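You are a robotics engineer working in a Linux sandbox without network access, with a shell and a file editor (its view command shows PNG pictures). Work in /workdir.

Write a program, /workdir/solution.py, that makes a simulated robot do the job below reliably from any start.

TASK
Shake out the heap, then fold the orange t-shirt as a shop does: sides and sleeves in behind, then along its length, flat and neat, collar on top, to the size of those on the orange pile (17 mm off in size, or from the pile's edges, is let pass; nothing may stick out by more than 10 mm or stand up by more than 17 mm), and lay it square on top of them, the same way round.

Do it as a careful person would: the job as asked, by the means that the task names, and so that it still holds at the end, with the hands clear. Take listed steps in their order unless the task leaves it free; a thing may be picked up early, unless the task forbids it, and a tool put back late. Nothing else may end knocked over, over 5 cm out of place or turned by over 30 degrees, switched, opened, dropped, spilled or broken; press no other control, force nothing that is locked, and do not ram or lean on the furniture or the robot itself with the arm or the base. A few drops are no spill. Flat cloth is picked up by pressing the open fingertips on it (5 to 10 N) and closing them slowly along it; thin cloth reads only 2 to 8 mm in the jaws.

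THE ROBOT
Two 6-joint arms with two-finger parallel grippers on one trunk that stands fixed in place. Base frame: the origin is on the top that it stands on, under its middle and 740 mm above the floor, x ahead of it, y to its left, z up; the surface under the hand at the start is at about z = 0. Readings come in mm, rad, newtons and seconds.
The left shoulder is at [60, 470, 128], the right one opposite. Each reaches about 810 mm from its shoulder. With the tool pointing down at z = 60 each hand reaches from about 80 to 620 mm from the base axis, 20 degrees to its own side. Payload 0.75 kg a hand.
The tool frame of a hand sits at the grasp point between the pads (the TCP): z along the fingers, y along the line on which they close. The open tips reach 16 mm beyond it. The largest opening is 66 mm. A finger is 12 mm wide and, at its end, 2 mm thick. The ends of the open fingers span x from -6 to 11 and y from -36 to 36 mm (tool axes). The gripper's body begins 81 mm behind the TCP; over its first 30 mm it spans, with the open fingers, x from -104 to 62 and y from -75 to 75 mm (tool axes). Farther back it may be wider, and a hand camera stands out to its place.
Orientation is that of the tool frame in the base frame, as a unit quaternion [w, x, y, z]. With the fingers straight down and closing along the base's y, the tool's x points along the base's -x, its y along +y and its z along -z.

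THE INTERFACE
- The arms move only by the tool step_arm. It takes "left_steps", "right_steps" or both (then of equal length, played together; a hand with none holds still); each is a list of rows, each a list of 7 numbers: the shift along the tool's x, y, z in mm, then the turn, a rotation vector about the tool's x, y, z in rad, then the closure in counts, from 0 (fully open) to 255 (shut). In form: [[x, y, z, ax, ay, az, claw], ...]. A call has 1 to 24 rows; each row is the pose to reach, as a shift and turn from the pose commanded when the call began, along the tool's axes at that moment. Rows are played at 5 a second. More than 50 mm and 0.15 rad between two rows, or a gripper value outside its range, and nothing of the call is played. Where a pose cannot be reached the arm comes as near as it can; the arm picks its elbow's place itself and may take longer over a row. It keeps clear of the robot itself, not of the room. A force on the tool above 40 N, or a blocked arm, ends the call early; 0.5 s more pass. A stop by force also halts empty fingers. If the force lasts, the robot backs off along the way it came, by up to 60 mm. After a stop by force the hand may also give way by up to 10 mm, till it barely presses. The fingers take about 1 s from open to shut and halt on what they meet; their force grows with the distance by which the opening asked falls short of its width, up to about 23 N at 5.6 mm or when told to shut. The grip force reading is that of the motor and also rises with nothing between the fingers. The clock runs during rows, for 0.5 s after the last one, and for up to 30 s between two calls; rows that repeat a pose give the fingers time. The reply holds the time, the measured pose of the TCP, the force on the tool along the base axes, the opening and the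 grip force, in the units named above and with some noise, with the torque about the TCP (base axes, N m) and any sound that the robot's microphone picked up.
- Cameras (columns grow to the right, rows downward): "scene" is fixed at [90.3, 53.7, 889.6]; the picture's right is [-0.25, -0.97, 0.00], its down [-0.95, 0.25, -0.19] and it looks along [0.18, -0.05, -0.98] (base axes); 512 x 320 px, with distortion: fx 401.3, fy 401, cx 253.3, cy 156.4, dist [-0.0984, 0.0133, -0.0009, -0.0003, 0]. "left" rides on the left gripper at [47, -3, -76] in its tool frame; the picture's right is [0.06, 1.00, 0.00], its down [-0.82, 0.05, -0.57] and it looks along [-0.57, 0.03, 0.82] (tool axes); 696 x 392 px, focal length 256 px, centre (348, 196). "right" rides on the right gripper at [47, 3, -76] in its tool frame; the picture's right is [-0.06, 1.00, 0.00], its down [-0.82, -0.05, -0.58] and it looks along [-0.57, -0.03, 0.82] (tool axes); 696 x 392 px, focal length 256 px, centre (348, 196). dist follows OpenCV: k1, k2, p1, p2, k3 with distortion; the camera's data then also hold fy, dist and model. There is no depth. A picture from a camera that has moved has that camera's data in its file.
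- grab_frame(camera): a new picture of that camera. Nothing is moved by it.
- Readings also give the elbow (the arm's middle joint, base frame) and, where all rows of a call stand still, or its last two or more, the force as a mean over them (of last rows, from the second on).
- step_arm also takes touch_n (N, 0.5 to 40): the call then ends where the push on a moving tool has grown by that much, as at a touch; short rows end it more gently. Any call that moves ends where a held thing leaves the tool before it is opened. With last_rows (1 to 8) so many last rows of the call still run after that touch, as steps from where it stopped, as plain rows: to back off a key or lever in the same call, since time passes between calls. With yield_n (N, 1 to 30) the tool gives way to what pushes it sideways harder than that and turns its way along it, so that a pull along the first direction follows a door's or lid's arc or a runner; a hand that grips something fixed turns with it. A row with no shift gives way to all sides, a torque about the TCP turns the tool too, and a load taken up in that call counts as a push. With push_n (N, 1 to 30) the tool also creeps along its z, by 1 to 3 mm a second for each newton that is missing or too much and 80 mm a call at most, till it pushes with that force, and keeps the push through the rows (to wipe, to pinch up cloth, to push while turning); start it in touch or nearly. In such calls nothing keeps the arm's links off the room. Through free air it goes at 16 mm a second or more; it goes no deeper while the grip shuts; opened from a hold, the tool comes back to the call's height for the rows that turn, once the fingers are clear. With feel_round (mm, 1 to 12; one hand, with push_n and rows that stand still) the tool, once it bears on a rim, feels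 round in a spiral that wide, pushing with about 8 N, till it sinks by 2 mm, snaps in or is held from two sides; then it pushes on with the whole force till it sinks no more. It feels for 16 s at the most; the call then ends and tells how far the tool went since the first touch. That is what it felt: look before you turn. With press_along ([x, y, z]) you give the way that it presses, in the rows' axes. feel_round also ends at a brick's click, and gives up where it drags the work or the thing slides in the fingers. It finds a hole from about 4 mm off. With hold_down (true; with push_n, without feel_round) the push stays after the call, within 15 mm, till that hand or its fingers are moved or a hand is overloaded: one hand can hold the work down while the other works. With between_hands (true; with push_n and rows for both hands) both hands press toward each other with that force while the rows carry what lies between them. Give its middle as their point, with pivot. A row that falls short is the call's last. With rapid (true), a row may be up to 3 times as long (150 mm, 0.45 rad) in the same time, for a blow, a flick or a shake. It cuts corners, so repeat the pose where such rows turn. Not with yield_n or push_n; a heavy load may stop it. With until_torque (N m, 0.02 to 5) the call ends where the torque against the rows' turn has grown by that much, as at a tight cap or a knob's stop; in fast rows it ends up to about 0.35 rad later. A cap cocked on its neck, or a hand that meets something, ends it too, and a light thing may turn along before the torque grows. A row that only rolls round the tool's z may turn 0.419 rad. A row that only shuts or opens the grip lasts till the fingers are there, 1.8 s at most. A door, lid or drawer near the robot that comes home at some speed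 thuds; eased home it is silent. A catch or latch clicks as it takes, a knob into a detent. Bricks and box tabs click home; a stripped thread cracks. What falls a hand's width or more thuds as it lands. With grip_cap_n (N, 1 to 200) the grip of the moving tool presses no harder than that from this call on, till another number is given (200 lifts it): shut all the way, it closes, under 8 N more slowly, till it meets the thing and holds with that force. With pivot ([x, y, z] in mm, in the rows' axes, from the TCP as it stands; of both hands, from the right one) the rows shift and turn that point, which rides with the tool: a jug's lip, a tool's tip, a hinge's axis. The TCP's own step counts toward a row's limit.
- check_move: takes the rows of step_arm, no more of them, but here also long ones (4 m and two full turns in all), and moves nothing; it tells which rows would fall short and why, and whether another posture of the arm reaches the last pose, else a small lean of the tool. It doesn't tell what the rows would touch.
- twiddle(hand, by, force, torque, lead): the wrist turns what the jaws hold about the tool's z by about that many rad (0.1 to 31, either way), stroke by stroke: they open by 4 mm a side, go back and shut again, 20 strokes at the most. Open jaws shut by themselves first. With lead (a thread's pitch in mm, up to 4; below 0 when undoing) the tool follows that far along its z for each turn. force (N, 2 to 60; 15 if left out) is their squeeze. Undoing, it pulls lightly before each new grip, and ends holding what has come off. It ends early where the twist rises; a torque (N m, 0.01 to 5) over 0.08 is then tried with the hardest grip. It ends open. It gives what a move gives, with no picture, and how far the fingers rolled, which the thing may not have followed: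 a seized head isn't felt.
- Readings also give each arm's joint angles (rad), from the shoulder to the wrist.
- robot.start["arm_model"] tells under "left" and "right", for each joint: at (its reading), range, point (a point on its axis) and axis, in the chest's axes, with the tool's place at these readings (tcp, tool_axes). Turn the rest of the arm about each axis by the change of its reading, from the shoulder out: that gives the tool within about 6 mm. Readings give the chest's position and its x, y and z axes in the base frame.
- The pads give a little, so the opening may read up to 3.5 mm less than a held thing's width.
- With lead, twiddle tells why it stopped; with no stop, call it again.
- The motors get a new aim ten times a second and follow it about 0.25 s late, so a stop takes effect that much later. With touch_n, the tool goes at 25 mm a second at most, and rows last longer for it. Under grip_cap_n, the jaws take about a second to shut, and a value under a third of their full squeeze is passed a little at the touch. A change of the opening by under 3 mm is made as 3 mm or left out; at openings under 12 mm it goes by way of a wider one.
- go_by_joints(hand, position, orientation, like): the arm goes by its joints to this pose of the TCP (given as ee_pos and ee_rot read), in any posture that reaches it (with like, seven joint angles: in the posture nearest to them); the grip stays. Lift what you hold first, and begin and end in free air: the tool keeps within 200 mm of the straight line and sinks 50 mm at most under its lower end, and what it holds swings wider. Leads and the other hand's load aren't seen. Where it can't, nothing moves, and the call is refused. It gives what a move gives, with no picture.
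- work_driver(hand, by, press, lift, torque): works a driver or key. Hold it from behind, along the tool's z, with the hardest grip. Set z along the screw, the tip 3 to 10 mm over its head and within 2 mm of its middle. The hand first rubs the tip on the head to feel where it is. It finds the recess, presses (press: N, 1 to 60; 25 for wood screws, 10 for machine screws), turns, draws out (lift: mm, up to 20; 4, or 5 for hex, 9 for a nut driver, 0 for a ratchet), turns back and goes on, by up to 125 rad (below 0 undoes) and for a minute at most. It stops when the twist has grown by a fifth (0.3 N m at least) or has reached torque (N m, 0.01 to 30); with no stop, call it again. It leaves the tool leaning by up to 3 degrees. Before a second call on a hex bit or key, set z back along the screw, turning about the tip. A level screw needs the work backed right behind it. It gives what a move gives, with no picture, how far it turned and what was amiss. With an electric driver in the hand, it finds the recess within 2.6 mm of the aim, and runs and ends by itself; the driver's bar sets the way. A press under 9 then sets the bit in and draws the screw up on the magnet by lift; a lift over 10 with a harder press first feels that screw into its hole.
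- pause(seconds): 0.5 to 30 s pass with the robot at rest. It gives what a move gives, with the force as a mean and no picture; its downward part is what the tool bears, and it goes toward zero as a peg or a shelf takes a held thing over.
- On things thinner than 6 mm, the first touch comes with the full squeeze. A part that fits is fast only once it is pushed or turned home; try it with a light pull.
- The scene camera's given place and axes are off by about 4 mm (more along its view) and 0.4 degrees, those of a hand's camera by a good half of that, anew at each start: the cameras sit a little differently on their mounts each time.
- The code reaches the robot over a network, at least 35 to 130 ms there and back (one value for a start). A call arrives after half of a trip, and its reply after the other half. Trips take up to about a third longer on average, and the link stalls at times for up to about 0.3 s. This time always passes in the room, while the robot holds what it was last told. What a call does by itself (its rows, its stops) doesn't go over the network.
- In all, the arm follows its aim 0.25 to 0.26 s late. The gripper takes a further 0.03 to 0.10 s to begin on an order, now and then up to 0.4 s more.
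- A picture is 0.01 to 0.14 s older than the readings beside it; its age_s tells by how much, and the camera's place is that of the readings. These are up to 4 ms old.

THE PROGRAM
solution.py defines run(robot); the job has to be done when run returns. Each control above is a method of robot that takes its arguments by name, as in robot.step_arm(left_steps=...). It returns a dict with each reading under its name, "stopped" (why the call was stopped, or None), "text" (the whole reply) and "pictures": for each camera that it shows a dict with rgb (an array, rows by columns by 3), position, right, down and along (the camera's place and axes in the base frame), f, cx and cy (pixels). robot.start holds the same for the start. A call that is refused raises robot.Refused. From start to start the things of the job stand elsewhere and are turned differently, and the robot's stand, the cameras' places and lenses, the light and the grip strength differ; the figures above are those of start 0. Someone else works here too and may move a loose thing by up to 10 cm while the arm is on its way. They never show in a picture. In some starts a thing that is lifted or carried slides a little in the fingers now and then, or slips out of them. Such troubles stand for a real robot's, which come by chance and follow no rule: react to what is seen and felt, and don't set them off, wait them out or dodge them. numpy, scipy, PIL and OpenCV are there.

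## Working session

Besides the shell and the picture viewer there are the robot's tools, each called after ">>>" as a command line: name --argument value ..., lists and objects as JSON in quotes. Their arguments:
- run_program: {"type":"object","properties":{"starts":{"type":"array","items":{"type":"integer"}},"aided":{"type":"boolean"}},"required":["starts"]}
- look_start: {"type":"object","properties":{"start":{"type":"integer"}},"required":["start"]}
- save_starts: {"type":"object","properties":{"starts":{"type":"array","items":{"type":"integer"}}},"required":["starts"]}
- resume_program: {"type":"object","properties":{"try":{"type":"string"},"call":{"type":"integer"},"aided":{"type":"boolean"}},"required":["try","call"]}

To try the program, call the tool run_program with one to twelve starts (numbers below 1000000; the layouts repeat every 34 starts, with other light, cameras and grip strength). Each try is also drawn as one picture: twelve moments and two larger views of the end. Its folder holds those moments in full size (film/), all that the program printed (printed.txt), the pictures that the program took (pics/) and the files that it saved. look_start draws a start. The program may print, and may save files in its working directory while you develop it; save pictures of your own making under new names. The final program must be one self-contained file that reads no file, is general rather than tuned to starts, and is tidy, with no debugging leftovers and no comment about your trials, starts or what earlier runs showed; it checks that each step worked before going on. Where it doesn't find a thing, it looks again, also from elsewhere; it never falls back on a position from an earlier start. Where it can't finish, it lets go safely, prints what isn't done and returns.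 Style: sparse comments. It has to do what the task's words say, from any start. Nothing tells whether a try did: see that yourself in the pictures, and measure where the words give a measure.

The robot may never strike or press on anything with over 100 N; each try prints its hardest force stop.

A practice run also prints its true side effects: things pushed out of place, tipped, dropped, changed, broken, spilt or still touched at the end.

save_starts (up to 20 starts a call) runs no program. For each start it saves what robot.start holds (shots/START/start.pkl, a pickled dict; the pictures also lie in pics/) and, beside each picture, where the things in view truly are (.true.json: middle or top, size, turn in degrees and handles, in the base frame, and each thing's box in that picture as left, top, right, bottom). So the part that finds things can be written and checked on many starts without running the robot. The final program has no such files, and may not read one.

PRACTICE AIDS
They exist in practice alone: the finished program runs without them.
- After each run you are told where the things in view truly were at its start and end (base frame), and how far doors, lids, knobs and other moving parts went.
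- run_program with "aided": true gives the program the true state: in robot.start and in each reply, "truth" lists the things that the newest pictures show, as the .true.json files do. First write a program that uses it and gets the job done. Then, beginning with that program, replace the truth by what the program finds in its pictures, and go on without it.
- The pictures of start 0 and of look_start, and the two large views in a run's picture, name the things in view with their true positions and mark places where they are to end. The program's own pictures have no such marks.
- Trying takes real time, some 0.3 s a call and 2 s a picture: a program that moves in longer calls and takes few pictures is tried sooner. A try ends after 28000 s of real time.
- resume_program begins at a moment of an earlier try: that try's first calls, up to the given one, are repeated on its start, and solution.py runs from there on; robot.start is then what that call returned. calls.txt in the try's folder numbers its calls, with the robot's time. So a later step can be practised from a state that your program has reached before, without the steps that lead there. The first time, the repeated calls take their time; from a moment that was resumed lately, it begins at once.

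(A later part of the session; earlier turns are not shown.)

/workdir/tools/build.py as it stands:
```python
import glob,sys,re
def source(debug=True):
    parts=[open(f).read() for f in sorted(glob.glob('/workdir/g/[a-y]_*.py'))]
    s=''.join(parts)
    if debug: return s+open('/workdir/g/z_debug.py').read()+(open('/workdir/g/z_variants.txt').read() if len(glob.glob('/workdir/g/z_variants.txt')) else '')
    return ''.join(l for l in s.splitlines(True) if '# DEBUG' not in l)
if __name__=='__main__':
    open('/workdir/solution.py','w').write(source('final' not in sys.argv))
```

```bash
cd /workdir && sed -n 1,330p g/f_job.py
```

```text
def line_sites(hem, seam, u):
    return {"right": Site(hem, u, pitch=0.1, depth=17, width=50, skew=0.2, thick=2.25), "left": Site(seam, -u, pitch=0.1, width=50, skew=0.2)}


def flap_sites(hem, cuff, v):
    return {"right": Site(hem, -v, 1), "left": Site(cuff, -v, -1)}


def shoulder_sites(hands, points, u):
    """The grips at the far and the near shoulder, for the hands in that order."""
    return {h: Site(p, -u, SIDE[h], 0.4 if hands == HANDS else -0.3, width=VAR["width"], lean=0.12) for h, p in zip(hands, points)}


def corner_sites(F, far, width=WIDTH):
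    """The grips at the two ends of the last fold: the left hand's, on the side `far`, at the fold; the right hand's at the side."""
    a, inset = VAR["angle"], VAR["corner"]
    inward = math.cos(a) * F.u + math.sin(a) * far * F.v
    return {"left": Site(F.at(0, far * (width / 2 - inset)), F.u, -far, 0.25, width=VAR["bite"], lean=0.3),
            "right": Site(F.at(inset, far * (inset - width / 2)) - inset / max(math.cos(a), math.sin(a)) * inward, inward, far, 0.45, width=VAR["bite"], lean=0.3)}


def carrying(sites, z, step, most):
    """The ways to hold the hands, at height z, that have gripped at these sites."""
    return {h: leanings(xyz(s.edge + 20 * s.inward, z), edge_tool(angle_of(s.inward), s.facing, s.lean, s.pitch), step, most)
            for h, s in sites.items()}


def route(F, goal, via=None, lead=None, n=60):
    """The frames by which a folded shirt, towed by its fold, gets from F to the goal; its axle runs along a Bezier curve."""
    start, end = F.at(AXLE, 0), goal.at(AXLE, 0)
    span = norm(end - start)[..., None]
    lead = span / 4 if lead is None else lead
    points = np.stack(np.broadcast_arrays(start, start - np.minimum(span / 4, 50) * F.u, (start + end) / 2 + (0 if via is None else via), end + lead * goal.u, end))
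    t = np.linspace(0, 1, n + 1)[:, None]

    def bezier(P):
        k = np.arange(len(P))
        return np.tensordot([math.comb(k[-1], i) for i in k] * t**k * (1 - t) ** k[::-1], P, 1)

    return Frame(bezier(points), angle_of(bezier(np.diff(points, axis=0))) + math.pi / 2).moved(-AXLE)


def spaced(path):
    """The frames of a route, some 25 mm of the hand's way apart."""
    way = np.cumsum(norm(np.diff(path.origin, axis=0)))
    picks = np.searchsorted(way, np.linspace(0, way[-1], 2 + int(way[-1] / 25))[1:] - 1e-6) + 1
    return [Frame(path.origin[k], path.yaw[k]) for k in picks]


class Job(Hands):
    """The steps of the task. Left and right are swapped if need be, so that the pile always lies to the left."""

    def overhead(self, h, point):
        """A picture from the hand's camera, held over a point with the fingers swung out of its view."""
        yaw, pitch, z = (a.ravel() for a in np.meshgrid(np.arange(-2.4, 1.3, 0.3), (-0.8, -0.6, -0.4), (380, 420, 460)))
        R, out = tool(yaw * SIDE[h], pitch), point - SHOULDER[h][:2]
        point = point - unit(out) * max(norm(out) - 500, 0)
        tips = np.column_stack([np.tile(point, (len(z), 1)), z]) - R @ EYE
        P = self.room.best({h: (tips, R, 40 * (pitch + 0.8) + 0.1 * (460 - z) + 4 * abs(yaw + 0.9))}, via=())[h].but(grip=OPEN)
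        self.travel({h: P}, {h: P, "n": 2})
        return Picture(self.picture(h))

    def survey(self):
        self.park()
        pictures = [Picture(self.picture("scene"))]
        pile = spot_pile(pictures)
        for x, h in itertools.product((120, 330), HANDS):
            if not pile:
                pictures.append(self.overhead(h, vec(x, 230 * SIDE[h])))
                self.park()
                pile = spot_pile(pictures)
        if seen(pile, "the pile").origin[1] < 0:
            self.mirror()
            pile = Frame(pile.origin * (1, -1), -pile.yaw)
        self.scene = Picture(self.picture("scene"))
        self.room.limit, self.room.wall = find_limit(self.scene) or find_limit(self.overhead("right", vec(420, -150))) or (560, True)
        self.find_pile(pile)
        log("room", self.room.limit, self.room.wall, "mirrored", self.flip[1] < 0)  # DEBUG

    def find_pile(self, guess):
        """Finds the pile from above with a hand's camera and, where it shows, in the scene camera's picture."""
        self.park()
        above = self.overhead("left", guess.origin)
        pile = seen(spot_pile([above]), "the pile")
        if self.room.pile:
            pile = fit_pile(above, Frame(pile.origin, guess.yaw + wrap(4 * (pile.yaw - guess.yaw)) / 4))[0]
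        else:
            pile = toward_collar(above, fit_pile(above, pile)[0])
        self.room.pile, self.from_above = pile, (guess.origin, pile)
        self.park()
        fitted, share = fit_pile(Picture(self.picture("scene")), pile)
        if share > 0.5 and norm(fitted.origin - pile.origin) < 60:
            self.room.pile = fitted
        log("pile hand", pile.origin.round(), round(pile.yaw, 3), "scene", fitted.origin.round(), round(fitted.yaw, 3), round(share, 2))  # DEBUG

    def cost(self, F, cloth, *pairs, weight=1.0):
        """How badly the frames F suit cloth at these (s, t) and these pairs of ways, given in their axes."""
        room, total = self.room, 0
        for s, t in cloth:
            P = F.at(s, t)
            total += 0.5 * (15 - room.free(P)).clip(0) + 0.5 * (12 - room.off_board(P)).clip(0)
            total += 6 * (1 - np.mean([self.scene.at(P + by, 0, "seen") for by in (30 * X, -30 * X, 30 * Y, -30 * Y)], 0))
        for pair in pairs:
            ways = {h: w.ways(3, 5) if isinstance(w, Site) else w for h, w in pair.items()}
            total += weight * room.strain(ways, F, via=()).min((-1, -2))
        return total

    def plan(self):
        """Chooses where the shirt is laid down after each of its three hangs."""
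        def across(lean, *tips):
            return {h: leanings(vec(*tip), swung(tool(-SIDE[h] * math.pi / 2, 0.3), X, lean)) for h, tip in zip(HANDS, tips)}

        far_half = [HEM, CUFF, SEAM, COLLAR, ARMPIT, NAPE, (CUFF + SEAM) / 2, (SEAM + COLLAR) / 2, vec(280, 0)]
        line = line_sites(vec(91, 0), vec(91, 412), Y)
        hem = heading(0.34)
        self.shaken_at = self.room.place(lambda F: self.cost(
            F, [(105, 20), (160, 90), (40, 90), (0, -10), (230, 160), (-176, 140)], across(0, (248, 230, 160), (248, -230, 160)),
            {"left": Site(vec(45, 90), hem, 1), "right": Site(vec(135, -165), hem, 1)}) + 0.15 * self.cost(F, [(-200, 250), (200, 250)]), vec(215, -150), 0.3)
        self.spread_at = self.room.place(lambda F: self.cost(
            F, far_half + [SEAM * (1, -1), COLLAR * (1, -1), (450, 91), (-30, 140), (60, -130), (330, -215), (420, -200)], line,
            {"right": Site(vec(136, 0), Y, 1)}) + 0.1 * (norm(F.at(0, -136) - SHOULDER["left"][:2]) - 750).clip(0)
            + 0.4 * (norm(F.at(480, 136) - SHOULDER["right"][:2]) - 700).clip(0), vec(270, -340), -0.1)
        self.folded_at = self.room.place(lambda F: self.cost(
            F, far_half + [(s, -92) for s in (-30, 100, 330, 415, 450)] + [(450, 75), (450, 0)], flap_sites(vec(154, 17), CUFF[::-1], X),
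            across(0.4, (-92, 430, 12), (-92, -15, 12))) + self.cost(
            F, [], across(0.6, (245, 400, 350), (245, 15, 350)), line, weight=0.2) + self.third_costs(F, (190, 260)).min((0, 1)),
            vec(270, -350), 0.1)

    def third_costs(self, F, drags):
        """How badly a strip at F suits the third fold, by the order of the hands and by how far it is first drawn along."""
        def held(sites, s, z):
            return {h: leanings(vec(site.edge[0], s, z), edge_tool(-math.pi / 2, site.facing, 0, site.pitch), 0.3, 0.9) for h, site in sites.items()}

        costs = []
        for hands in (HANDS, HANDS[::-1]):
            sites = shoulder_sites(hands, (vec(75, 423), vec(-75, 423)), Y)
            grips = self.cost(F, [], sites)
            costs.append([grips + 0.02 * drag + self.cost(F.moved(drag), [(190, t) for t in (-92, 0, 92)] + [(215, 0)], held(sites, -30, 20))
                          + self.cost(F.moved(drag), [], held(sites, 280, 200), weight=0.5) for drag in drags])
        return np.array(costs)

    def glance(self, z=4.0):
        """The map of cloth 2 z thick, from the scene camera."""
        return Map([Picture(self.picture("scene"))], z, z / 2 if z > 4 else 0, self.room.pile)

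    def look(self, z=4.0, hands=HANDS):
        """The map and outline of the shirt; a hand's camera adds what the scene camera cannot show."""
        self.park(hands)
        view = self.glance(z)
        outline = view.outline(vec(280, -80), 480)
        for h in hands[::-1]:
            if outline is None:
                hidden = vec(330, 150 * SIDE[h])[None]
            else:
                hidden = outline[~np.all([view.shows(outline + 9 * d) for d in (X, Y, -X, -Y)], 0)]
            if outline is None or (len(hidden) > 25 and len(hands) == 2):
                point = hidden[len(hidden) // 2]
                h = "left" if point[1] > 0 else "right"
                log("    hidden", point.round())  # DEBUG
                view.add(self.overhead(h, np.minimum(point, (self.room.limit - 110, 999))), point)
                outline = view.outline(vec(280, -80), 480)
        return view, seen(outline, "the shirt")

    def farthest_out(self, F, t, *stations, spare=35):
        """The hands' distance from the frame's axis, cut down to what their reach and the table's end allow."""
        end = min(self.room.limit + (-spare if self.room.wall else 25), 660)
        while t > 150 and any(F.at(s, t)[0] > end or norm(xyz(F.at(s, t), z) - SHOULDER[h]) > 790 for h, (s, z) in zip(HANDS, stations)):
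            t -= 5
        return t

    def shake_out(self, view, ends):
        """Lifts the shirt by these two ends, shakes it and lays it down with what hung lowest toward the robot."""
        ends, sites = sorted(ends, key=lambda p: 0.2 * p[0] - p[1]), {}
        for h, p, q in zip(HANDS, ends, ends[::-1]):
            middle = corner(view, p)
            inward = unit(unit(middle - p) + unit(q - p))
            sites[h] = Site(middle - 18 * inward, inward, pitch=0.3, depth=18, skew=0.7)
        self.grab(view, sites, 70)
        F, apart = self.shaken_at, max(norm(self.span()) + 10, 190)

        def pair(centre, z):
            return {h: self.aim(h, xyz(centre + SIDE[h] * apart / 2 * F.u, z), tool(F.yaw - 1.5 * SIDE[h], 0.6)) for h in HANDS}

        middle, top = np.mean(ends, 0), F.at(34, 103)
        forward = np.clip(200 - middle[0], 0, 150) * X
        self.move({h: self.aim(h, self.cmd[h].tip + xyz(forward, 60), self.cmd[h].R) for h in HANDS},
                  pair((middle + forward + top) / 2, 260), pair(top, 410))
        apart = self.stretch(460)
        self.shake((0, 0, -70), (0, 0, 0), (0, 0, -70))
        self.move(*[pair(F.at(0, t), z) for t, z in ((-15, 350), (-5, 315), (136, 216), (248, 160), (240, 90))])
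        self.holding.clear()
        self.move({h: self.cmd[h].but(grip=OPEN, by=xyz(3 * SIDE[h] * F.u, 3)) for h in HANDS})
        self.rise(HANDS)

    def take_hem(self, view, corners, inward):
        corners = sorted(corners, key=lambda p: 0.6 * p[0] - p[1])
        across = unit(corners[0] - corners[1])
        self.grab(view, {h: Site(seen(view.rim(p - 22 * SIDE[h] * across + 30 * inward, -inward, 70), "a corner of the hem"),
                                 inward, np.sign(across @ left_of(inward))) for h, p in zip(HANDS, corners)}, 40)

    def open_up(self):
        """Shakes the shirt out, by other ends each time, until its hem lies free; then spreads it out by that."""
        shaken = False
        for _ in range(8):
            view, outline = self.look(4 if shaken else 8)
            tag("dropped" if shaken else "heap")  # DEBUG
            hem = shaken and find_hem(view, outline)
            if hem:
                self.take_hem(view, *hem)
                return self.spread()
            lowest = outline[self.shaken_at.of(outline)[1].argmin()]
            self.shake_out(view, (lowest, outline[norm(outline - lowest).argmax()]) if shaken else farthest_ends(outline))
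            shaken = True
        raise Failed("the shirt's hem does not come to lie free")

    def spread(self):
        """Shakes the shirt, held by its hem, and lays it out with the collar toward the pile."""
        F, span = self.spread_at, -self.span()[:2]
        apart, end = min(norm(span) + VAR["hem"], 264 + VAR["hem"]), self.room.limit - (45 if self.room.wall else -20)

        def hang(far, z, yaw, lean=0.3):
            # Where the left hand cannot follow, the hem turns round the right one.
            far = np.minimum(far, (end, 999))
            for yaw in yaw - np.arange(0, 1.2, 0.05):
                near = far - apart * heading(yaw)
                if norm(xyz(near, z) - SHOULDER["left"]) < 765 and self.room.free(near) > 20:
                    break
            return {h: self.aim(h, xyz(p, z), edge_tool(yaw + math.pi / 2, 1, lean, 0.3)) for h, p in zip(HANDS, (near, far))}

        start = max(s for s in range(300, 521, 10) if s == 300 or norm(xyz(np.minimum(F.at(s, 136), (end, 999)), 455) - SHOULDER["right"]) < 775)
        top = F.at(start - 130, 136)
        self.move(hang((self.tip("right")[:2] + top) / 2, 260, (angle_of(span) + F.yaw - 0.2) / 2), hang(top, 505, F.yaw - 0.2, 0.5))
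        self.shake(*[xyz(k * 45 * F.u, -10) for k in (-1, 1, -1, 1)], *[(0, 0, z) for z in (0, -80, 0, -80)])
        self.move(hang(F.at(start, 136), 465, F.yaw, 0.5),
                  *[hang(F.at(start * (1 - k**0.85), 136), 450 - 436 * k, F.yaw, 0.5 - 0.3 * k) for k in np.linspace(0.1, 1, 7)])
        self.release({"left": -F.v, "right": -F.u}, 26)

    def flat_shirt(self, guess):
        """Looks at the shirt laid out. Gives its map, outline, frame, the collar's far point and how well the far half fits."""
        view, outline = self.look()
        F, fit = fit_shirt(view, guess)
        tag("flat")  # DEBUG
        log("fit", round(fit, 2), F.origin.round(), round(F.yaw, 2), "area", round(cv2.contourArea(outline.astype(np.float32)) / 1000))  # DEBUG
        if fit < 0.55:
            raise Failed("the shirt does not lie spread out")
        return view, outline, F, collar_point(outline, F, 52), fit

    def fold_line(self, view, outline, F, collar):
        """The ends of the line of the first fold, at the hem and on the shoulder."""
        side, out = seen(view.edge(F.at(90, 100), F.v, 65, 110), "the shirt's side")
        hem = seen(view.rim(side - 58 * out, -left_of(out), 160), "the hem")
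        shoulder = outline[F.of(outline)[1] > F.of(collar)[1] + 15]
        return hem, shoulder[np.argmin(abs(norm(shoulder - collar) - VAR["seam"]))]

    def turn_over(self, view, hem, seam):
        """Lifts the shirt by the line of the first fold and lays it on its other face, the side and sleeve on top."""
        self.grab(view, line_sites(hem, seam, unit(seam - hem)), 40)
        F, apart = self.folded_at, norm(self.span()) + VAR["line"]

        def line(t, z, lean):
            return {h: self.aim(h, xyz(F.at(15 + apart * (h == "left"), t), z), swung(tool(F.yaw - SIDE[h] * math.pi / 2, 0.3), F.v, lean)) for h in HANDS}

        far = self.farthest_out(F, 320, (400, 340), (0, 340))
        self.move(line(100, 385, 0.1))
        self.shake((0, 0, -70), (0, 0, 0), (0, 0, -70))
        self.move(line(far, 385, 0.5))
        self.move(*[line(far - (far + 77) * k**0.85, 350 - 324 * k, 0.5) for k in (0, *np.linspace(0, 1, 13))], rapid=True)
        self.settle({h: xyz(self.cmd[h].tip[:2] - 15 * F.v, 9) for h in HANDS})
        self.release({h: SIDE[h] * F.u for h in HANDS}, 34)
        log("apart", round(apart))  # DEBUG

    def first_fold(self):
        """Turns the shirt over until it lies flat and face down with its near side folded in."""
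        view, outline, F, collar, fit = self.flat_shirt(self.spread_at)
        face_up = neckline(view, collar, F) > 0.02
        log("neckline", round(neckline(view, collar, F), 4))  # DEBUG
        for _ in range(4):
            hem, seam = self.fold_line(view, outline, F, collar)
            log("line", np.round([F.of(p) for p in (hem, seam, collar)]).tolist(), "length", round(norm(hem - seam)))  # DEBUG
            self.turn_over(view, hem, seam)
            view, outline, F, collar, fit = self.flat_shirt(self.folded_at)
            # The sleeve folded in may hide the neckline, so what showed before the turn counts as well.
            face_up = not face_up or neckline(view, collar, F) > 0.04
            log("neckline", round(neckline(view, collar, F), 4))  # DEBUG
            if not face_up and fit > 0.72 and norm(hem - seam) > 385:
                return view, outline
        raise Failed("the shirt does not come to lie flat and face down")

    def second_fold(self, view, outline):
        """Folds the far side and sleeve in. Gives a frame on the middle line of the strip."""
        near, out = seen(view.edge(self.folded_at.at(205, -30), -self.folded_at.v, 160, 130), "the first fold")
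        F = Frame(near, angle_of(-out))
        cuff = outline[np.argmax(F.of(outline)[1])]
        hem = seen(view.edge(F.at(-100, 190), -F.u, 30, 170), "the hem")
        side = seen(view.edge(hem[0] + 60 * F.u, F.v, 45, 130), "the shirt's side")
        cuff = seen(view.rim(cuff - VAR["cuff"] * F.u - 60 * F.v, F.v, 80), "the cuff")
        sites = flap_sites(meet(hem, side) + 17 * F.u, cuff - 2 * F.v, F.v)
        log("hem corner", np.round(F.of(sites["right"].edge)), "cuff", np.round(F.of(cuff)))  # DEBUG
        grips, starts, ends = self.grab(view, sites, 25), {}, {}
        for h, flat, taken_up, down in (("right", 242, 26, 0), ("left", 328 - 0.78 * VAR["cuff"], *VAR["sleeve"])):
            # Cloth that lies in a pleat is drawn out first.
            (edge, depth), t = grips[h], F.of(sites[h].edge)[1]
            pleat = max(flat - t, 0)
            starts[h] = edge + (pleat - depth) * F.v
            ends[h] = edge - (2 * (t - WIDTH) + pleat - taken_up) * F.v - down * F.u

        def arc(h, a):
            z = 16 + 10 * a / math.pi + VAR["loft"] * (norm(ends[h] - starts[h]) / 2 - 10) * math.sin(a)
            tip = xyz(starts[h] + (ends[h] - starts[h]) * (1 - math.cos(a)) / 2, z)
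            tip[0] = min(tip[0], self.room.limit - 45 if self.room.wall else 999)
            return self.aim(h, tip, edge_tool(F.yaw + math.pi, -SIDE[h], 0.15 - VAR["flip"] * a / math.pi, 0.1))

        self.move(*[{h: arc(h, a) for h in HANDS} for a in np.linspace(0.06, 0.93, 8) * math.pi])
        self.settle({"right": xyz(ends["right"], 12), "left": xyz(ends["left"], 22)})
        snap(self, "flap")  # DEBUG
        self.release({h: -F.v for h in HANDS}, 32, 30)
        return Frame(F.at(0, WIDTH / 2), F.yaw)

    def measure(self, F, half, z, lengths):
        """Looks at the folded shirt round F. Gives its map, a frame in the middle of the end away from the collar, and its length."""
        view, outline = self.look(z)
        tag("strip" if half > 100 else "stack")  # DEBUG
        far, near = (seen(view.edge(F.origin, k * F.v, half, 150), "a side of the shirt") for k in (1, -1))
        middle = (far[0] + near[0]) / 2, unit(far[1] - near[1])
        end = seen(view.edge(middle[0], -left_of(middle[1]), 60, 300), "the end of the shirt")
        F = Frame(meet(end, middle), angle_of(middle[1]))
        (s, t), width = F.of(outline), (far[0] - near[0]) @ F.v
        log("size", round(s.max()), round(width), "stray", round(t.max() - width / 2), round(-t.min() - width / 2), F.origin.round(), round(F.yaw, 2))  # DEBUG
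```

```bash
cd /workdir && sed -n 330,760p g/f_job.py
```

```text
        log("size", round(s.max()), round(width), "stray", round(t.max() - width / 2), round(-t.min() - width / 2), F.origin.round(), round(F.yaw, 2))  # DEBUG
        if not lengths[0] < s.max() < lengths[1] or not 160 < width < 208 or abs(t).max() > width / 2 + 25:
            raise Failed("the shirt is not folded neatly")
        return view, F, s.max()

    def corners(self, view, F, s, way, inset):
        """The points, `inset` from the far and the near side, of the end that lies the given way from `s`."""
        sides = (seen(view.edge(F.at(s, 0), k * F.v, 25, 150), "a side of the shirt")[0] - k * inset * F.v for k in (1, -1))
        return [seen(view.rim(p, way * F.u, 110), "a corner of the shirt") for p in sides]

    def third_fold(self, F):
        """Draws the strip along by its shoulders and folds them over onto the hem. Gives a frame in the middle, u toward the collar."""
        view, F, length = self.measure(F, 150, 7, (400, 465))
        drags = np.arange(130, 311, 20)
        costs = self.third_costs(Frame(F.origin[None], vec(F.yaw)), drags)[..., 0]
        order, k = np.unravel_index(costs.argmin(), costs.shape)
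        log("order", order, "drag", drags[k], "cost", round(costs.min()))  # DEBUG
        sites = shoulder_sites(HANDS[::1 - 2 * order], self.corners(view, F, length - 65, 1, VAR["inset"]), F.u)
        held = {h: F.of(edge - depth * F.u - self.offset[h]) for h, (edge, depth) in self.grab(view, sites).items()}
        grip = np.mean([s for s, _ in held.values()])
        log("held", np.round(list(held.values())).tolist())  # DEBUG

        def shoulders(G, s, z, over=0.0, lean=0.2):
            return {h: self.aim(h, xyz(G.at(s + (m - grip) * (1 - 2 * over), t + VAR["apart"] * np.sign(t)) + self.offset[h], z),
                                edge_tool(G.yaw - math.pi / 2, sites[h].facing, lean, sites[h].pitch)) for h, (m, t) in held.items()}

        ahead = grip - 110 + drags[k]
        self.move(shoulders(F, max(ahead - 70, grip - 30), 120), shoulders(F, ahead, 200))
        G = follow(view, self.glance(7), *(F.moved(s, 0, math.pi) for s in (0, drags[k]))).moved(0, 0, -math.pi)
        tag("dragged")  # DEBUG
        log("moved", np.round(F.of(G.origin)), round(G.yaw - F.yaw, 3))  # DEBUG
        fold = length - LENGTH - VAR["roll"]
        flap = grip - fold - 41
        self.move(shoulders(G, fold + 60, 190, lean=0.1), *[
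            shoulders(G, fold - flap * math.sin(a) ** VAR["arc"], 28 + (flap - 10) * math.cos(a) ** VAR["arc"], math.sin(a), -VAR["tuck"] * math.sin(a))
            for a in (0, 0.35, 0.65, 0.9, 1.15, 1.4)])
        self.settle({h: P.tip for h, P in shoulders(G, fold - flap, 20, 1).items()})
        snap(self, "folded")  # DEBUG
        self.release({h: -G.u for h in HANDS}, VAR["open"], 36)
        return G.moved(fold - LENGTH / 2, 0, math.pi)

    def place(self, length):
        """The frame of a folded shirt that lies square on the pile."""
        return Frame(self.room.pile.at(0, 5 - length / 2), self.room.pile.yaw - math.pi / 2)

    def last_stop(self, home, far):
        """The frame nearest to `home` to which the right hand can go along; best on the line by which the left hand tows alone."""
        d, slant = (a.ravel() for a in np.meshgrid(np.arange(0, 170, 10.0), (0.66, 0.33, 0)))
        stops = home.moved(d * np.cos(slant), -far * d * np.sin(slant))
        tips, R, _ = stops.ways(carrying(corner_sites(Frame((0, 0), 0), far), PILE_TOP + 22, 0.1, 0.9)["right"])
        k = np.argmin(d * (1.66 - slant) + 4 * short_of(self.room.margin("right", tips, R).max(-1), 6))
        log("last stop", d[k], slant[k])  # DEBUG
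        return Frame(stops.origin[k], home.yaw)

    def plan_tow(self, F, goal, far):
        """The frames by which the shirt is towed: a curve, then a straight run."""
        room, offsets = self.room, np.arange(-225, 226, 75)
        run, lead, x, y = (a.ravel() for a in np.meshgrid((70, 120, 170, 230), (30, 80, 140), offsets, offsets))
        via = np.column_stack([x, y])
        path = route(F, goal.moved(run), via, lead[:, None], 20)
        turn, step = wrap(np.diff(path.yaw, axis=0)), norm(np.diff(path.at(AXLE, 0), axis=0))
        left = run + np.cumsum(step[::-1], 0)[::-1]
        cost = 0.02 * left[0] + (abs(turn) * (8 + 50 * np.exp(-left / 155)) + 300 * turn**2 / (step + 40 * abs(turn))).sum(0)
        sides = np.array([path.at(s, t) for s in (0, AXLE + 50) for t in (-95, 95)])
        askew = (room.off_board(sides[2:]) < 0).mean(0) * abs(wrap(path.yaw - goal.yaw))
        cost += 1.5 * (-room.free(sides, 75)).clip(0).max((0, 1)) + VAR["askew"] * askew.max(0)
        hands = carrying(corner_sites(Frame((0, 0), 0), far), VAR["high"], 0.4, 0.8)
        strain = room.strain(hands, Frame(path.origin[2::2], path.yaw[2::2]), ()).min((-1, -2))
        k = np.argmin(cost + strain.max(0) + strain.mean(0))
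        log("tow run", run[k], "lead", lead[k], "via", via[k], "cost", round(cost[k]), "strain", round(strain.max(0)[k]))  # DEBUG
        JOB.append((F, goal, run[k], via[k], lead[k]))  # DEBUG
        return spaced(route(F, goal.moved(run[k]), via[k], lead[k])) + [goal.moved(s) for s in np.linspace(run[k], 0, 1 + run[k] // 25)[1:]]

    def sight(self, h, pose):
        """Holds an empty hand in this pose over the pile; gives by how much its camera sees the pile shifted."""
        pile = self.room.pile
        self.hover({h: pose.but(grip=counts(44))}, 4)
        shift = fit_pile(Picture(self.picture(h)), pile, pose.tip[:2])[0].at(*pile.of(pose.tip[:2])) - pose.tip[:2]
        log("    sight", h, pose.tip.round(), shift.round())  # DEBUG
        self.rise([h])
        return shift

    def tow(self, F):
        """Takes the folded shirt by the two ends of its fold and draws it up onto the pile from the collar's end."""
        room = self.room
        self.find_pile(room.pile)
        room.top, home = PILE_TOP + 25, self.place(LENGTH)
        far = 1 if home.v[1] > 0 else -1
        stop = self.last_stop(home, far)
        shift = self.sight("left", room.best({"left": carrying(corner_sites(home, far), PILE_TOP + 20, 0.1, 0.9)["left"]}, via=())["left"])
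        view, F, length = self.measure(F, 60, 12, (195, 260))
        home, stop = (G.moved((LENGTH - length) / 2) for G in (home, stop))
        frames = self.plan_tow(F, stop, far)
        sides = [F.of(seen(view.edge(F.at(45, 0), k * F.v, 20, 150), "a side of the shirt")[0])[1] for k in (1, -1)]
        sites = corner_sites(F.moved(0, np.mean(sides)), far, sides[0] - sides[1])
        for site in sites.values():
            site.edge = seen(view.rim(site.edge + 25 * site.inward, -site.inward, 60), "a corner of the shirt")
        held = {h: (*F.of(edge + depth * sites[h].inward - self.offset[h]), spin("ZY", -F.yaw, 0) @ self.cmd[h].R)
                for h, (edge, depth) in self.grab(view, sites, 25).items()}
        log("held", np.round([held[h][:2] for h in HANDS]).tolist(), "sides", np.round(sides))  # DEBUG

        def poses(G, z, there=1.0, hands=HANDS):
            return {h: self.aim(h, xyz(G.at(s, t + VAR["taut"] * np.sign(t)) + self.offset[h] + there * (shift - self.offset["left"]), z),
                                spin("ZY", G.yaw, 0) @ R) for h, (s, t, R) in held.items() if h in hands}

        gone = np.cumsum([0] + [norm(a.origin - b.origin) for a, b in zip([F] + frames, frames)])
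        to_go = gone[-1] - gone
        heights = np.minimum(45 + VAR["climb"] * gone, PILE_TOP + 30 + 0.3 * to_go + 0.0015 * to_go**2).clip(0, VAR["high"])
        legs = [poses(G, z, k / len(frames)) for k, (G, z) in enumerate(zip([F] + frames, heights))]
        for part in (legs[:-9], legs[-9:-4]):  # DEBUG
            if part:  # DEBUG
                self.move(*part)  # DEBUG
                snap(self, "towing")  # DEBUG
        legs = legs[-4:]  # DEBUG
        self.move(*legs)
        self.laid = True
        self.settle({h: P.tip for h, P in poses(stop, PILE_TOP + VAR["land"]).items()}, 3)
        snap(self, "landed", *HANDS)  # DEBUG
        self.release({"right": -spin("ZY", home.yaw - F.yaw, 0)[:2, :2] @ sites["right"].inward}, VAR["free"], 30)
        if norm(stop.origin - home.origin) > 1:
            self.move({**poses(home, PILE_TOP + 28, hands=["left"]), "n": 2 + int(norm(stop.origin - home.origin) / 20)})
            self.settle({"left": poses(home, PILE_TOP + VAR["land"])["left"].tip}, 3)
            snap(self, "alone", "left")  # DEBUG
        self.release({"left": -home.u}, VAR["free"], 30)

    def inspect(self):
        """Looks at the pile from above. Gives how far anything stands out over each of its four edges."""
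        self.park()
        snap(self, "laid")  # DEBUG
        point, pile = self.from_above
        outline = seen(Map([self.overhead("left", point)], PILE_TOP + 12).outline(pile.origin, 380), "the pile")
        over = [((outline - pile.at(0, 5)) @ d).max() - size / 2 for d, size in zip((pile.u, pile.v, -pile.u, -pile.v), (*FOLDED[::-1],) * 2)]
        log("over", np.round(over))  # DEBUG
        self.park()
        snap(self, "end")  # DEBUG
        return over

    def put_down(self):
        """Lowers whatever the hands hold, lets go of it and clears them away."""
        hands, self.holding = [h for h in self.holding if self.opening(h) >= 1.2], set()
        low = {h: self.aim(h, xyz(self.cmd[h].tip, min(self.cmd[h].tip[2], 95)), self.cmd[h].R) for h in hands}
        if low:
            self.go(self.room.apart(low))
        self.go({**{h: self.cmd[h].but(grip=OPEN) for h in HANDS}, "n": 3})
        self.rise(HANDS)
        with contextlib.suppress(Failed):
            self.park()


def run(robot):
    job = Job(robot)
    begin(robot, job)  # DEBUG
    try:
        job.survey()
        job.plan()
    except Failed as trouble:
        print(f"Nothing is done: {trouble}.")
        return
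    for _ in range(VAR["rounds"]):
        try:
            job.open_up()
            strip = job.second_fold(*job.first_fold())
            job.tow(job.third_fold(strip))
            job.inspect()
            return
        except TimeoutError:  # DEBUG
            return  # DEBUG
        except (Failed, robot.Refused) as trouble:
            print(f"Trouble: {trouble}.")
            log("TROUBLE", trouble)  # DEBUG
            job.put_down()
            if job.laid:
                break
    print("Not done: the shirt does not lie neatly folded on the pile.")
```

```bash
cd /workdir && cat tools/fake3.py && OMP_NUM_THREADS=1 python3 tools/fake3.py 1 24 0 5 | sed 's/\[ *[0-9. -]*\] [-0-9.]* c[0-9]* //g' | cut -c1-400
```

```text
# kinematic stand-in with drawn pictures, to catch crashes and unreachable poses before a real try
import sys,pickle,json,numpy as np,os,cv2,types,time,traceback,io,contextlib
sys.path.insert(0,'/workdir/tools')
from scipy.spatial.transform import Rotation as Ro
import build,glib
CAM={'left':([47,-3,-76],[.06,1,0],[-.82,.05,-.57],[-.57,.03,.82]),'right':([47,3,-76],[-.06,1,0],[-.82,-.05,-.58],[-.57,-.03,.82])}
PILES={2:(20,-252,-3),8:(-40,-235,0),23:(-40,-250,0),24:(-96,-222,18),25:(-85,-200,0),26:(33,-202,-6),27:(-70,-235,-5)}
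OR=(190,110,55)
class Fake:
    class Refused(Exception):pass
    def __init__(s,n,S):
        s.S=S;s.start=pickle.load(open(f'/workdir/shots/{n}/start.pkl','rb'));T=glib.truth(n)
        s.r=dict(s.start);s.t=0;s.c={};s.path=[];s.cloth=[];s.hook=None;s.cpu=0
        for h in('left','right'):
            w,x,y,z=s.r[h+'_ee_rot'];s.c[h]=(np.array(s.r[h+'_ee_pos']),Ro.from_quat([x,y,z,w]).as_matrix())
        p=[t for t in T if t['name'].startswith('folded') and t['centre'][2]>30]
        x,y,a=(*p[0]['centre'][:2],p[0]['yaw']+90) if p else PILES[n%34]
        s.pile=S.Frame((x,y),np.radians(a))
        s.limit,s.wall=S.find_limit(S.Picture(glib.cam(f'/workdir/shots/{n}/pics/000_scene.png')))
        K=np.array(T[0]['own_corners'])[2:,:2];c=K.mean(0);d=(K[0]-c)*1.04;e=S.left_of(d)*.75
        s.cloth=[np.array([c+d,c+.5*d+.7*e,c+e,c-.5*d+.7*e,c-d,c-.5*d-.7*e,c-e,c+.5*d-.7*e])];s.lines=[]
    def step_arm(s,left_steps=None,right_steps=None,**o):
        r=dict(s.r);r['text']='';n=0;r['stopped']=None
        json.dumps([left_steps,right_steps,o])
        for h,st in(('left',left_steps),('right',right_steps)):
            if not st:continue
            n=len(st);assert n<=24
            p,R=s.c[h];pp,pR=p,R;k=3 if o.get('rapid') else 1
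            for row in st:
                q=p+R@row[:3];Q=R@Ro.from_rotvec(row[3:6]).as_matrix()
                assert np.linalg.norm(q-pp)<=50*k and Ro.from_matrix(pR.T@Q).magnitude()<=.15*k and 0<=row[6]<=255
                pp,pR=q,Q
            floor=50 if s.S.depth_in((q+16*Q[:,2])[:2],s.pile.origin,s.pile.yaw,(229,189))>0 else 0
            if 'push_n' in o:
                way=Q@o.get('press_along',np.array([0,0,1.]));q=q+way*(floor+16*-Q[2,2]-9-q[2])/way[2]
            s.c[h]=(q,Q);w=max(3,66*(1-row[6]/255));low=q[2]+16*Q[2,2]-w/2*abs(Q[2,1])+3-floor
            x,y,z,ww=Ro.from_matrix(Q).as_quat();r[h+'_ee_pos']=np.round(q+[0,0,3-min(low,0)],1).tolist();r[h+'_ee_rot']=[ww,x,y,z];r[h+'_opening']=round(w,1)
            r[h+'_force']=[0,0,3.5-min(low,0)]
        s.t+=n*.2+.6;r['time']=s.t;r['text']='time';s.r=r;return r
    def grab_frame(s,camera):
        t0=time.process_time()
        if s.hook:s.hook(camera)
        s.t+=.12;c=dict(s.start['pictures'][camera]);S=s.S
        if camera!='scene':
            Q=s.c[camera][1];o,a,b,d=map(np.array,CAM[camera]);c.update(position=np.array(s.r[camera+'_ee_pos'])+Q@o,right=Q@a,down=Q@b,along=Q@d)
        H,W=c['rgb'].shape[:2];uv=np.stack(np.meshgrid(np.arange(W),np.arange(H)),-1).reshape(-1,1,2).astype(float)
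        K=np.array([[c['f'],0,c['cx']],[0,c.get('fy',c['f']),c['cy']],[0,0,1]])
        nn=cv2.undistortPoints(uv,K,None if c.get('dist') is None else np.array(c['dist'],float)).reshape(H,W,2)
        D=nn[...,:1]*np.array(c['right'])+nn[...,1:]*np.array(c['down'])+np.array(c['along']);e=np.array(c['position'])
        on=lambda z:(e+D*((z-e[2])/np.minimum(D[...,2],-1e-3))[...,None])[...,:2]
        im=np.zeros((H,W,3),np.uint8);im[:]=(140,138,128);P=on(0)
        im[P[...,0]>s.limit-(6 if s.wall else 0)]=(100,99,92)
        if s.wall: im[P[...,0]>s.limit+6]=(135,133,124)
        im[S.depth_in(on(8),s.pile.origin,s.pile.yaw,S.BOARD)>0]=(60,90,125)
        m=np.zeros((2000,2000),np.uint8)
        for poly in s.cloth: cv2.fillPoly(m,[np.round(poly+1000).astype(np.int32)],255)
        for l in s.lines: cv2.polylines(m,[np.round(l+1000).astype(np.int32)],False,160,4)
        m=cv2.remap(m,np.clip(on(5)+1000,0,1999).astype(np.float32),None,cv2.INTER_LINEAR)
        im[m>100]=(np.array(OR)*(m[m>100,None]/255)).astype(np.uint8)
        for z in (19,30,41): im[S.depth_in(on(z),s.pile.origin,s.pile.yaw,S.PILE)>0]=OR
        P=on(50);im[(abs(S.norm(P-s.pile.at(0,115))-55)<3)&(S.depth_in(P,s.pile.origin,s.pile.yaw,S.PILE)>0)]=(150,85,42)
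        c['rgb']=im;s.cpu+=time.process_time()-t0
        return {'pictures':{camera:c}}
def plot(S,f,n):
    j=S.JOB[0];im=np.full((290,400,3),255,np.uint8)
    px=lambda P:np.round(np.stack([(600-P[...,1])/3,(660-P[...,0])/3],-1)).astype(np.int32)
    def poly(F,P,c,t=1): cv2.polylines(im,[px(F.at(*np.array(P,float).T))],True,c,t,cv2.LINE_AA)
    box=lambda a,b:[(-a,-b),(a,-b),(a,b),(-a,b)]
    for p,r in(((0,0),45),((60,470),90),((60,-470),90),((60,470),65),((60,-470),65)): cv2.circle(im,tuple(map(int,px(np.array(p)))),r//3,(0,0,0),1)
    y=int((660-j.room.limit)/3);cv2.line(im,(0,y),(400,y),(0,0,0),3 if j.room.wall else 1)
    poly(j.room.pile,box(115,140),(200,100,0));poly(j.room.pile,box(94,114),(0,100,255),2)
    half=np.array([S.HEM,S.ARMPIT,S.CUFF_LOW,S.CUFF,S.SEAM,S.COLLAR,S.NAPE]);whole=np.r_[half,half[::-1]*[1,-1]]
    poly(j.spread_at,whole,(0,170,0));poly(j.folded_at,whole.clip((0,-92),999),(0,0,220))
    if len(S.JOB)>2:
        F,home,run,via,lead=S.JOB[-1];R=[(0,-93),(0,93),(215,93),(215,-93)];poly(F,R,(200,0,200),2)
        Gs=S.spaced(S.route(F,home.moved(run),via,lead));P=[F.origin]+[G.origin for G in Gs]+[home.origin]
        for G in Gs[::-5]: poly(G,R,(220,170,220))
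        cv2.polylines(im,[px(np.array(P))],False,(120,0,120),1,cv2.LINE_AA)
    cv2.putText(im,str(n),(5,20),0,.7,(0,0,0),2);cv2.rectangle(im,(0,0),(399,289),(128,128,128));cv2.imwrite('plan.png',im)
def dry(n):
    d=f'/tmp/fk/{n}';os.makedirs(d,exist_ok=True);os.chdir(d)
    for f in('log.txt','data.jsonl'):open(f,'w').close()
    S=types.ModuleType('S');exec(compile(build.source(),'all','exec'),S.__dict__);S.VAR['rounds']=1;S.VAR['cap']=999
    f=Fake(n,S);J=S.Job
    half=np.array([S.HEM,S.ARMPIT,S.CUFF_LOW,S.CUFF,S.SEAM,S.COLLAR,S.NAPE]);whole=np.r_[half,half[::-1]*[1,-1]]
    def draw(job,F,P,lines=()):
        f.cloth=[F.at(*np.array(P,float).T)*job.flip[:2]];f.lines=[F.at(*np.array(l).T)*job.flip[:2] for l in lines]
    def after(name,fn):
        old=getattr(J,name)
        def new(job,*a):
            r=old(job,*a);fn(job,r);return r
        setattr(J,name,new)
    after('shake_out',lambda j,r:draw(j,j.shaken_at,[(150,54),(-155,54),(-155,200),(-230,280),(230,280),(150,200)]))
    after('spread',lambda j,r:draw(j,j.spread_at,whole))
    after('turn_over',lambda j,r:draw(j,j.folded_at,whole.clip((0,-92),999)))
    def strip(j,r):
        draw(j,j.folded_at,whole.clip((0,-92),(999,92)))
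        def hook(cam):
            if cam=='scene' and j.holding:
                F=j.folded_at;drag=F.of(j.cmd['left'].tip[:2])[0]-293
                draw(j,S.Frame(F.at(drag,0),F.yaw),whole.clip((0,-92),(250,92)));f.drag=drag;f.hook=None
        f.hook=hook
    after('second_fold',strip)
    def stack(j,F): draw(j,F.moved(-197),whole.clip((197,-92),(999,92)))
    after('third_fold',lambda j,r:stack(j,r.moved(-116)))
    after('tow',lambda j,r:stack(j,j.place(226)))
    t=time.process_time();out=io.StringIO()
    try:
        with contextlib.redirect_stdout(out): S.run(f)
    except Exception: out.write(traceback.format_exc()[-700:])
    try: plot(S,f,n)
    except Exception as e: out.write(repr(e))
    L=open('log.txt').read().split('\n');tg='';res=[]
    for l in L:
        if l.startswith('=='):tg=l[3:].rsplit(' ',1)[0]
        if 'TIGHT' in l and tg and int(l.split()[2])<-3: res.append(tg+':'+l[9:])
    pl=' '.join(l.strip()[6:].replace('cost ','c') for l in L if 'place' in l)
    return f"{n} t={f.t:.0f} cpu={time.process_time()-t-f.cpu:.1f} lim {f.limit:.0f} pile {f.pile.origin.round()} {pl} {[l for l in L if l.startswith(('size','order','tow','over','    hidden'))]} strains {[int(l.split()[-1]) for l in L if 'strain' in l]}\n"+''.join('      '+r+'\n' for r in res)+out.getvalue()
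if __name__=='__main__':
    from multiprocessing import Pool
    ns=[int(a) for a in sys.argv[1:]] or list(range(34))
    with Pool(min(len(ns),os.cpu_count())) as p:
        for r in p.imap(dry,ns): print(r,end='')
    from mont import mont
    mont([cv2.imread(f'/tmp/fk/{n}/plan.png') for n in ns],6,'/workdir/view/a.png',['']*len(ns))
1 t=241 cpu=15.1 lim 562 pile [345. 298.] ['size 428 185 stray 1 1 [ 269. -318.] 0.1', 'order 0 drag 290 cost 26', 'size 231 182 stray 1 1 [223. 130.] -3.04', 'tow run 70 lead 140 via [-225 -150] cost 127 strain 302', 'over [-10. -11. -10.  -9.]'] strains [5, 0, 0, 0, 0, 5, 0, 5, 0, 302, 2, 7, 5]
      stack: right -13 row 23 [[225.0, 339.0, 130.0]]
      stack: right -47 row 19 [[263.0, 357.0, 130.0]]
      stack: right -59 row 3 [[291.0, 360.0, 130.0]]
      towing: right -42 row 9 [[360.0, 284.0, 130.0]]
24 t=257 cpu=15.2 lim 496 pile [ -96. -222.] ['size 429 185 stray 1 1 [  70. -313.] -0.23', 'order 1 drag 190 cost 40', 'size 231 183 stray 1 1 [149.  32.] 2.91', 'tow run 170 lead 30 via [75  0] cost 82 strain 10', 'over [-10. -13. -10. -10.]'] strains [1, 0, 2, 0, 2, 6, 5, 2, 0, 10, 35, 7, 18, 2]
      towing: right -26 row 6 [[-142.0, 90.0, 80.0]]
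      towing: right -17 row 0 [[-142.0, 90.0, 75.0]]
      landed: right -10 row 4 [[-154.0, 53.0, 79.0]]
      landed: right -7 row 0 [[-154.0, 53.0, 97.0]]
0 t=238 cpu=14.4 lim 646 pile [  99. -257.] ['size 428 184 stray 0 1 [ 319. -317.] 0.23', 'order 0 drag 250 cost 26', 'size 231 181 stray 0 1 [222.  82.] -2.9', 'tow run 70 lead 80 via [150 -75] cost 80 strain 29', 'over [-11. -13. -11. -10.]'] strains [6, 0, 0, 0, 0, 4, 0, 6, 2, 29, 1, 6]
5 t=234 cpu=14.3 lim 552 pile [341. 236.] ['size 427 184 stray 1 1 [ 337. -380.] 0.23', 'order 0 drag 250 cost 28', 'size 230 182 stray 1 0 [240.  19.] -2.91', 'tow run 120 lead 140 via [  0 -75] cost 58 strain 23', 'over [-11. -11. -10.  -9.]'] strains [6, 0, 0, 0, 0, 7, 0, 6, 0, 23, 1, 6]
```

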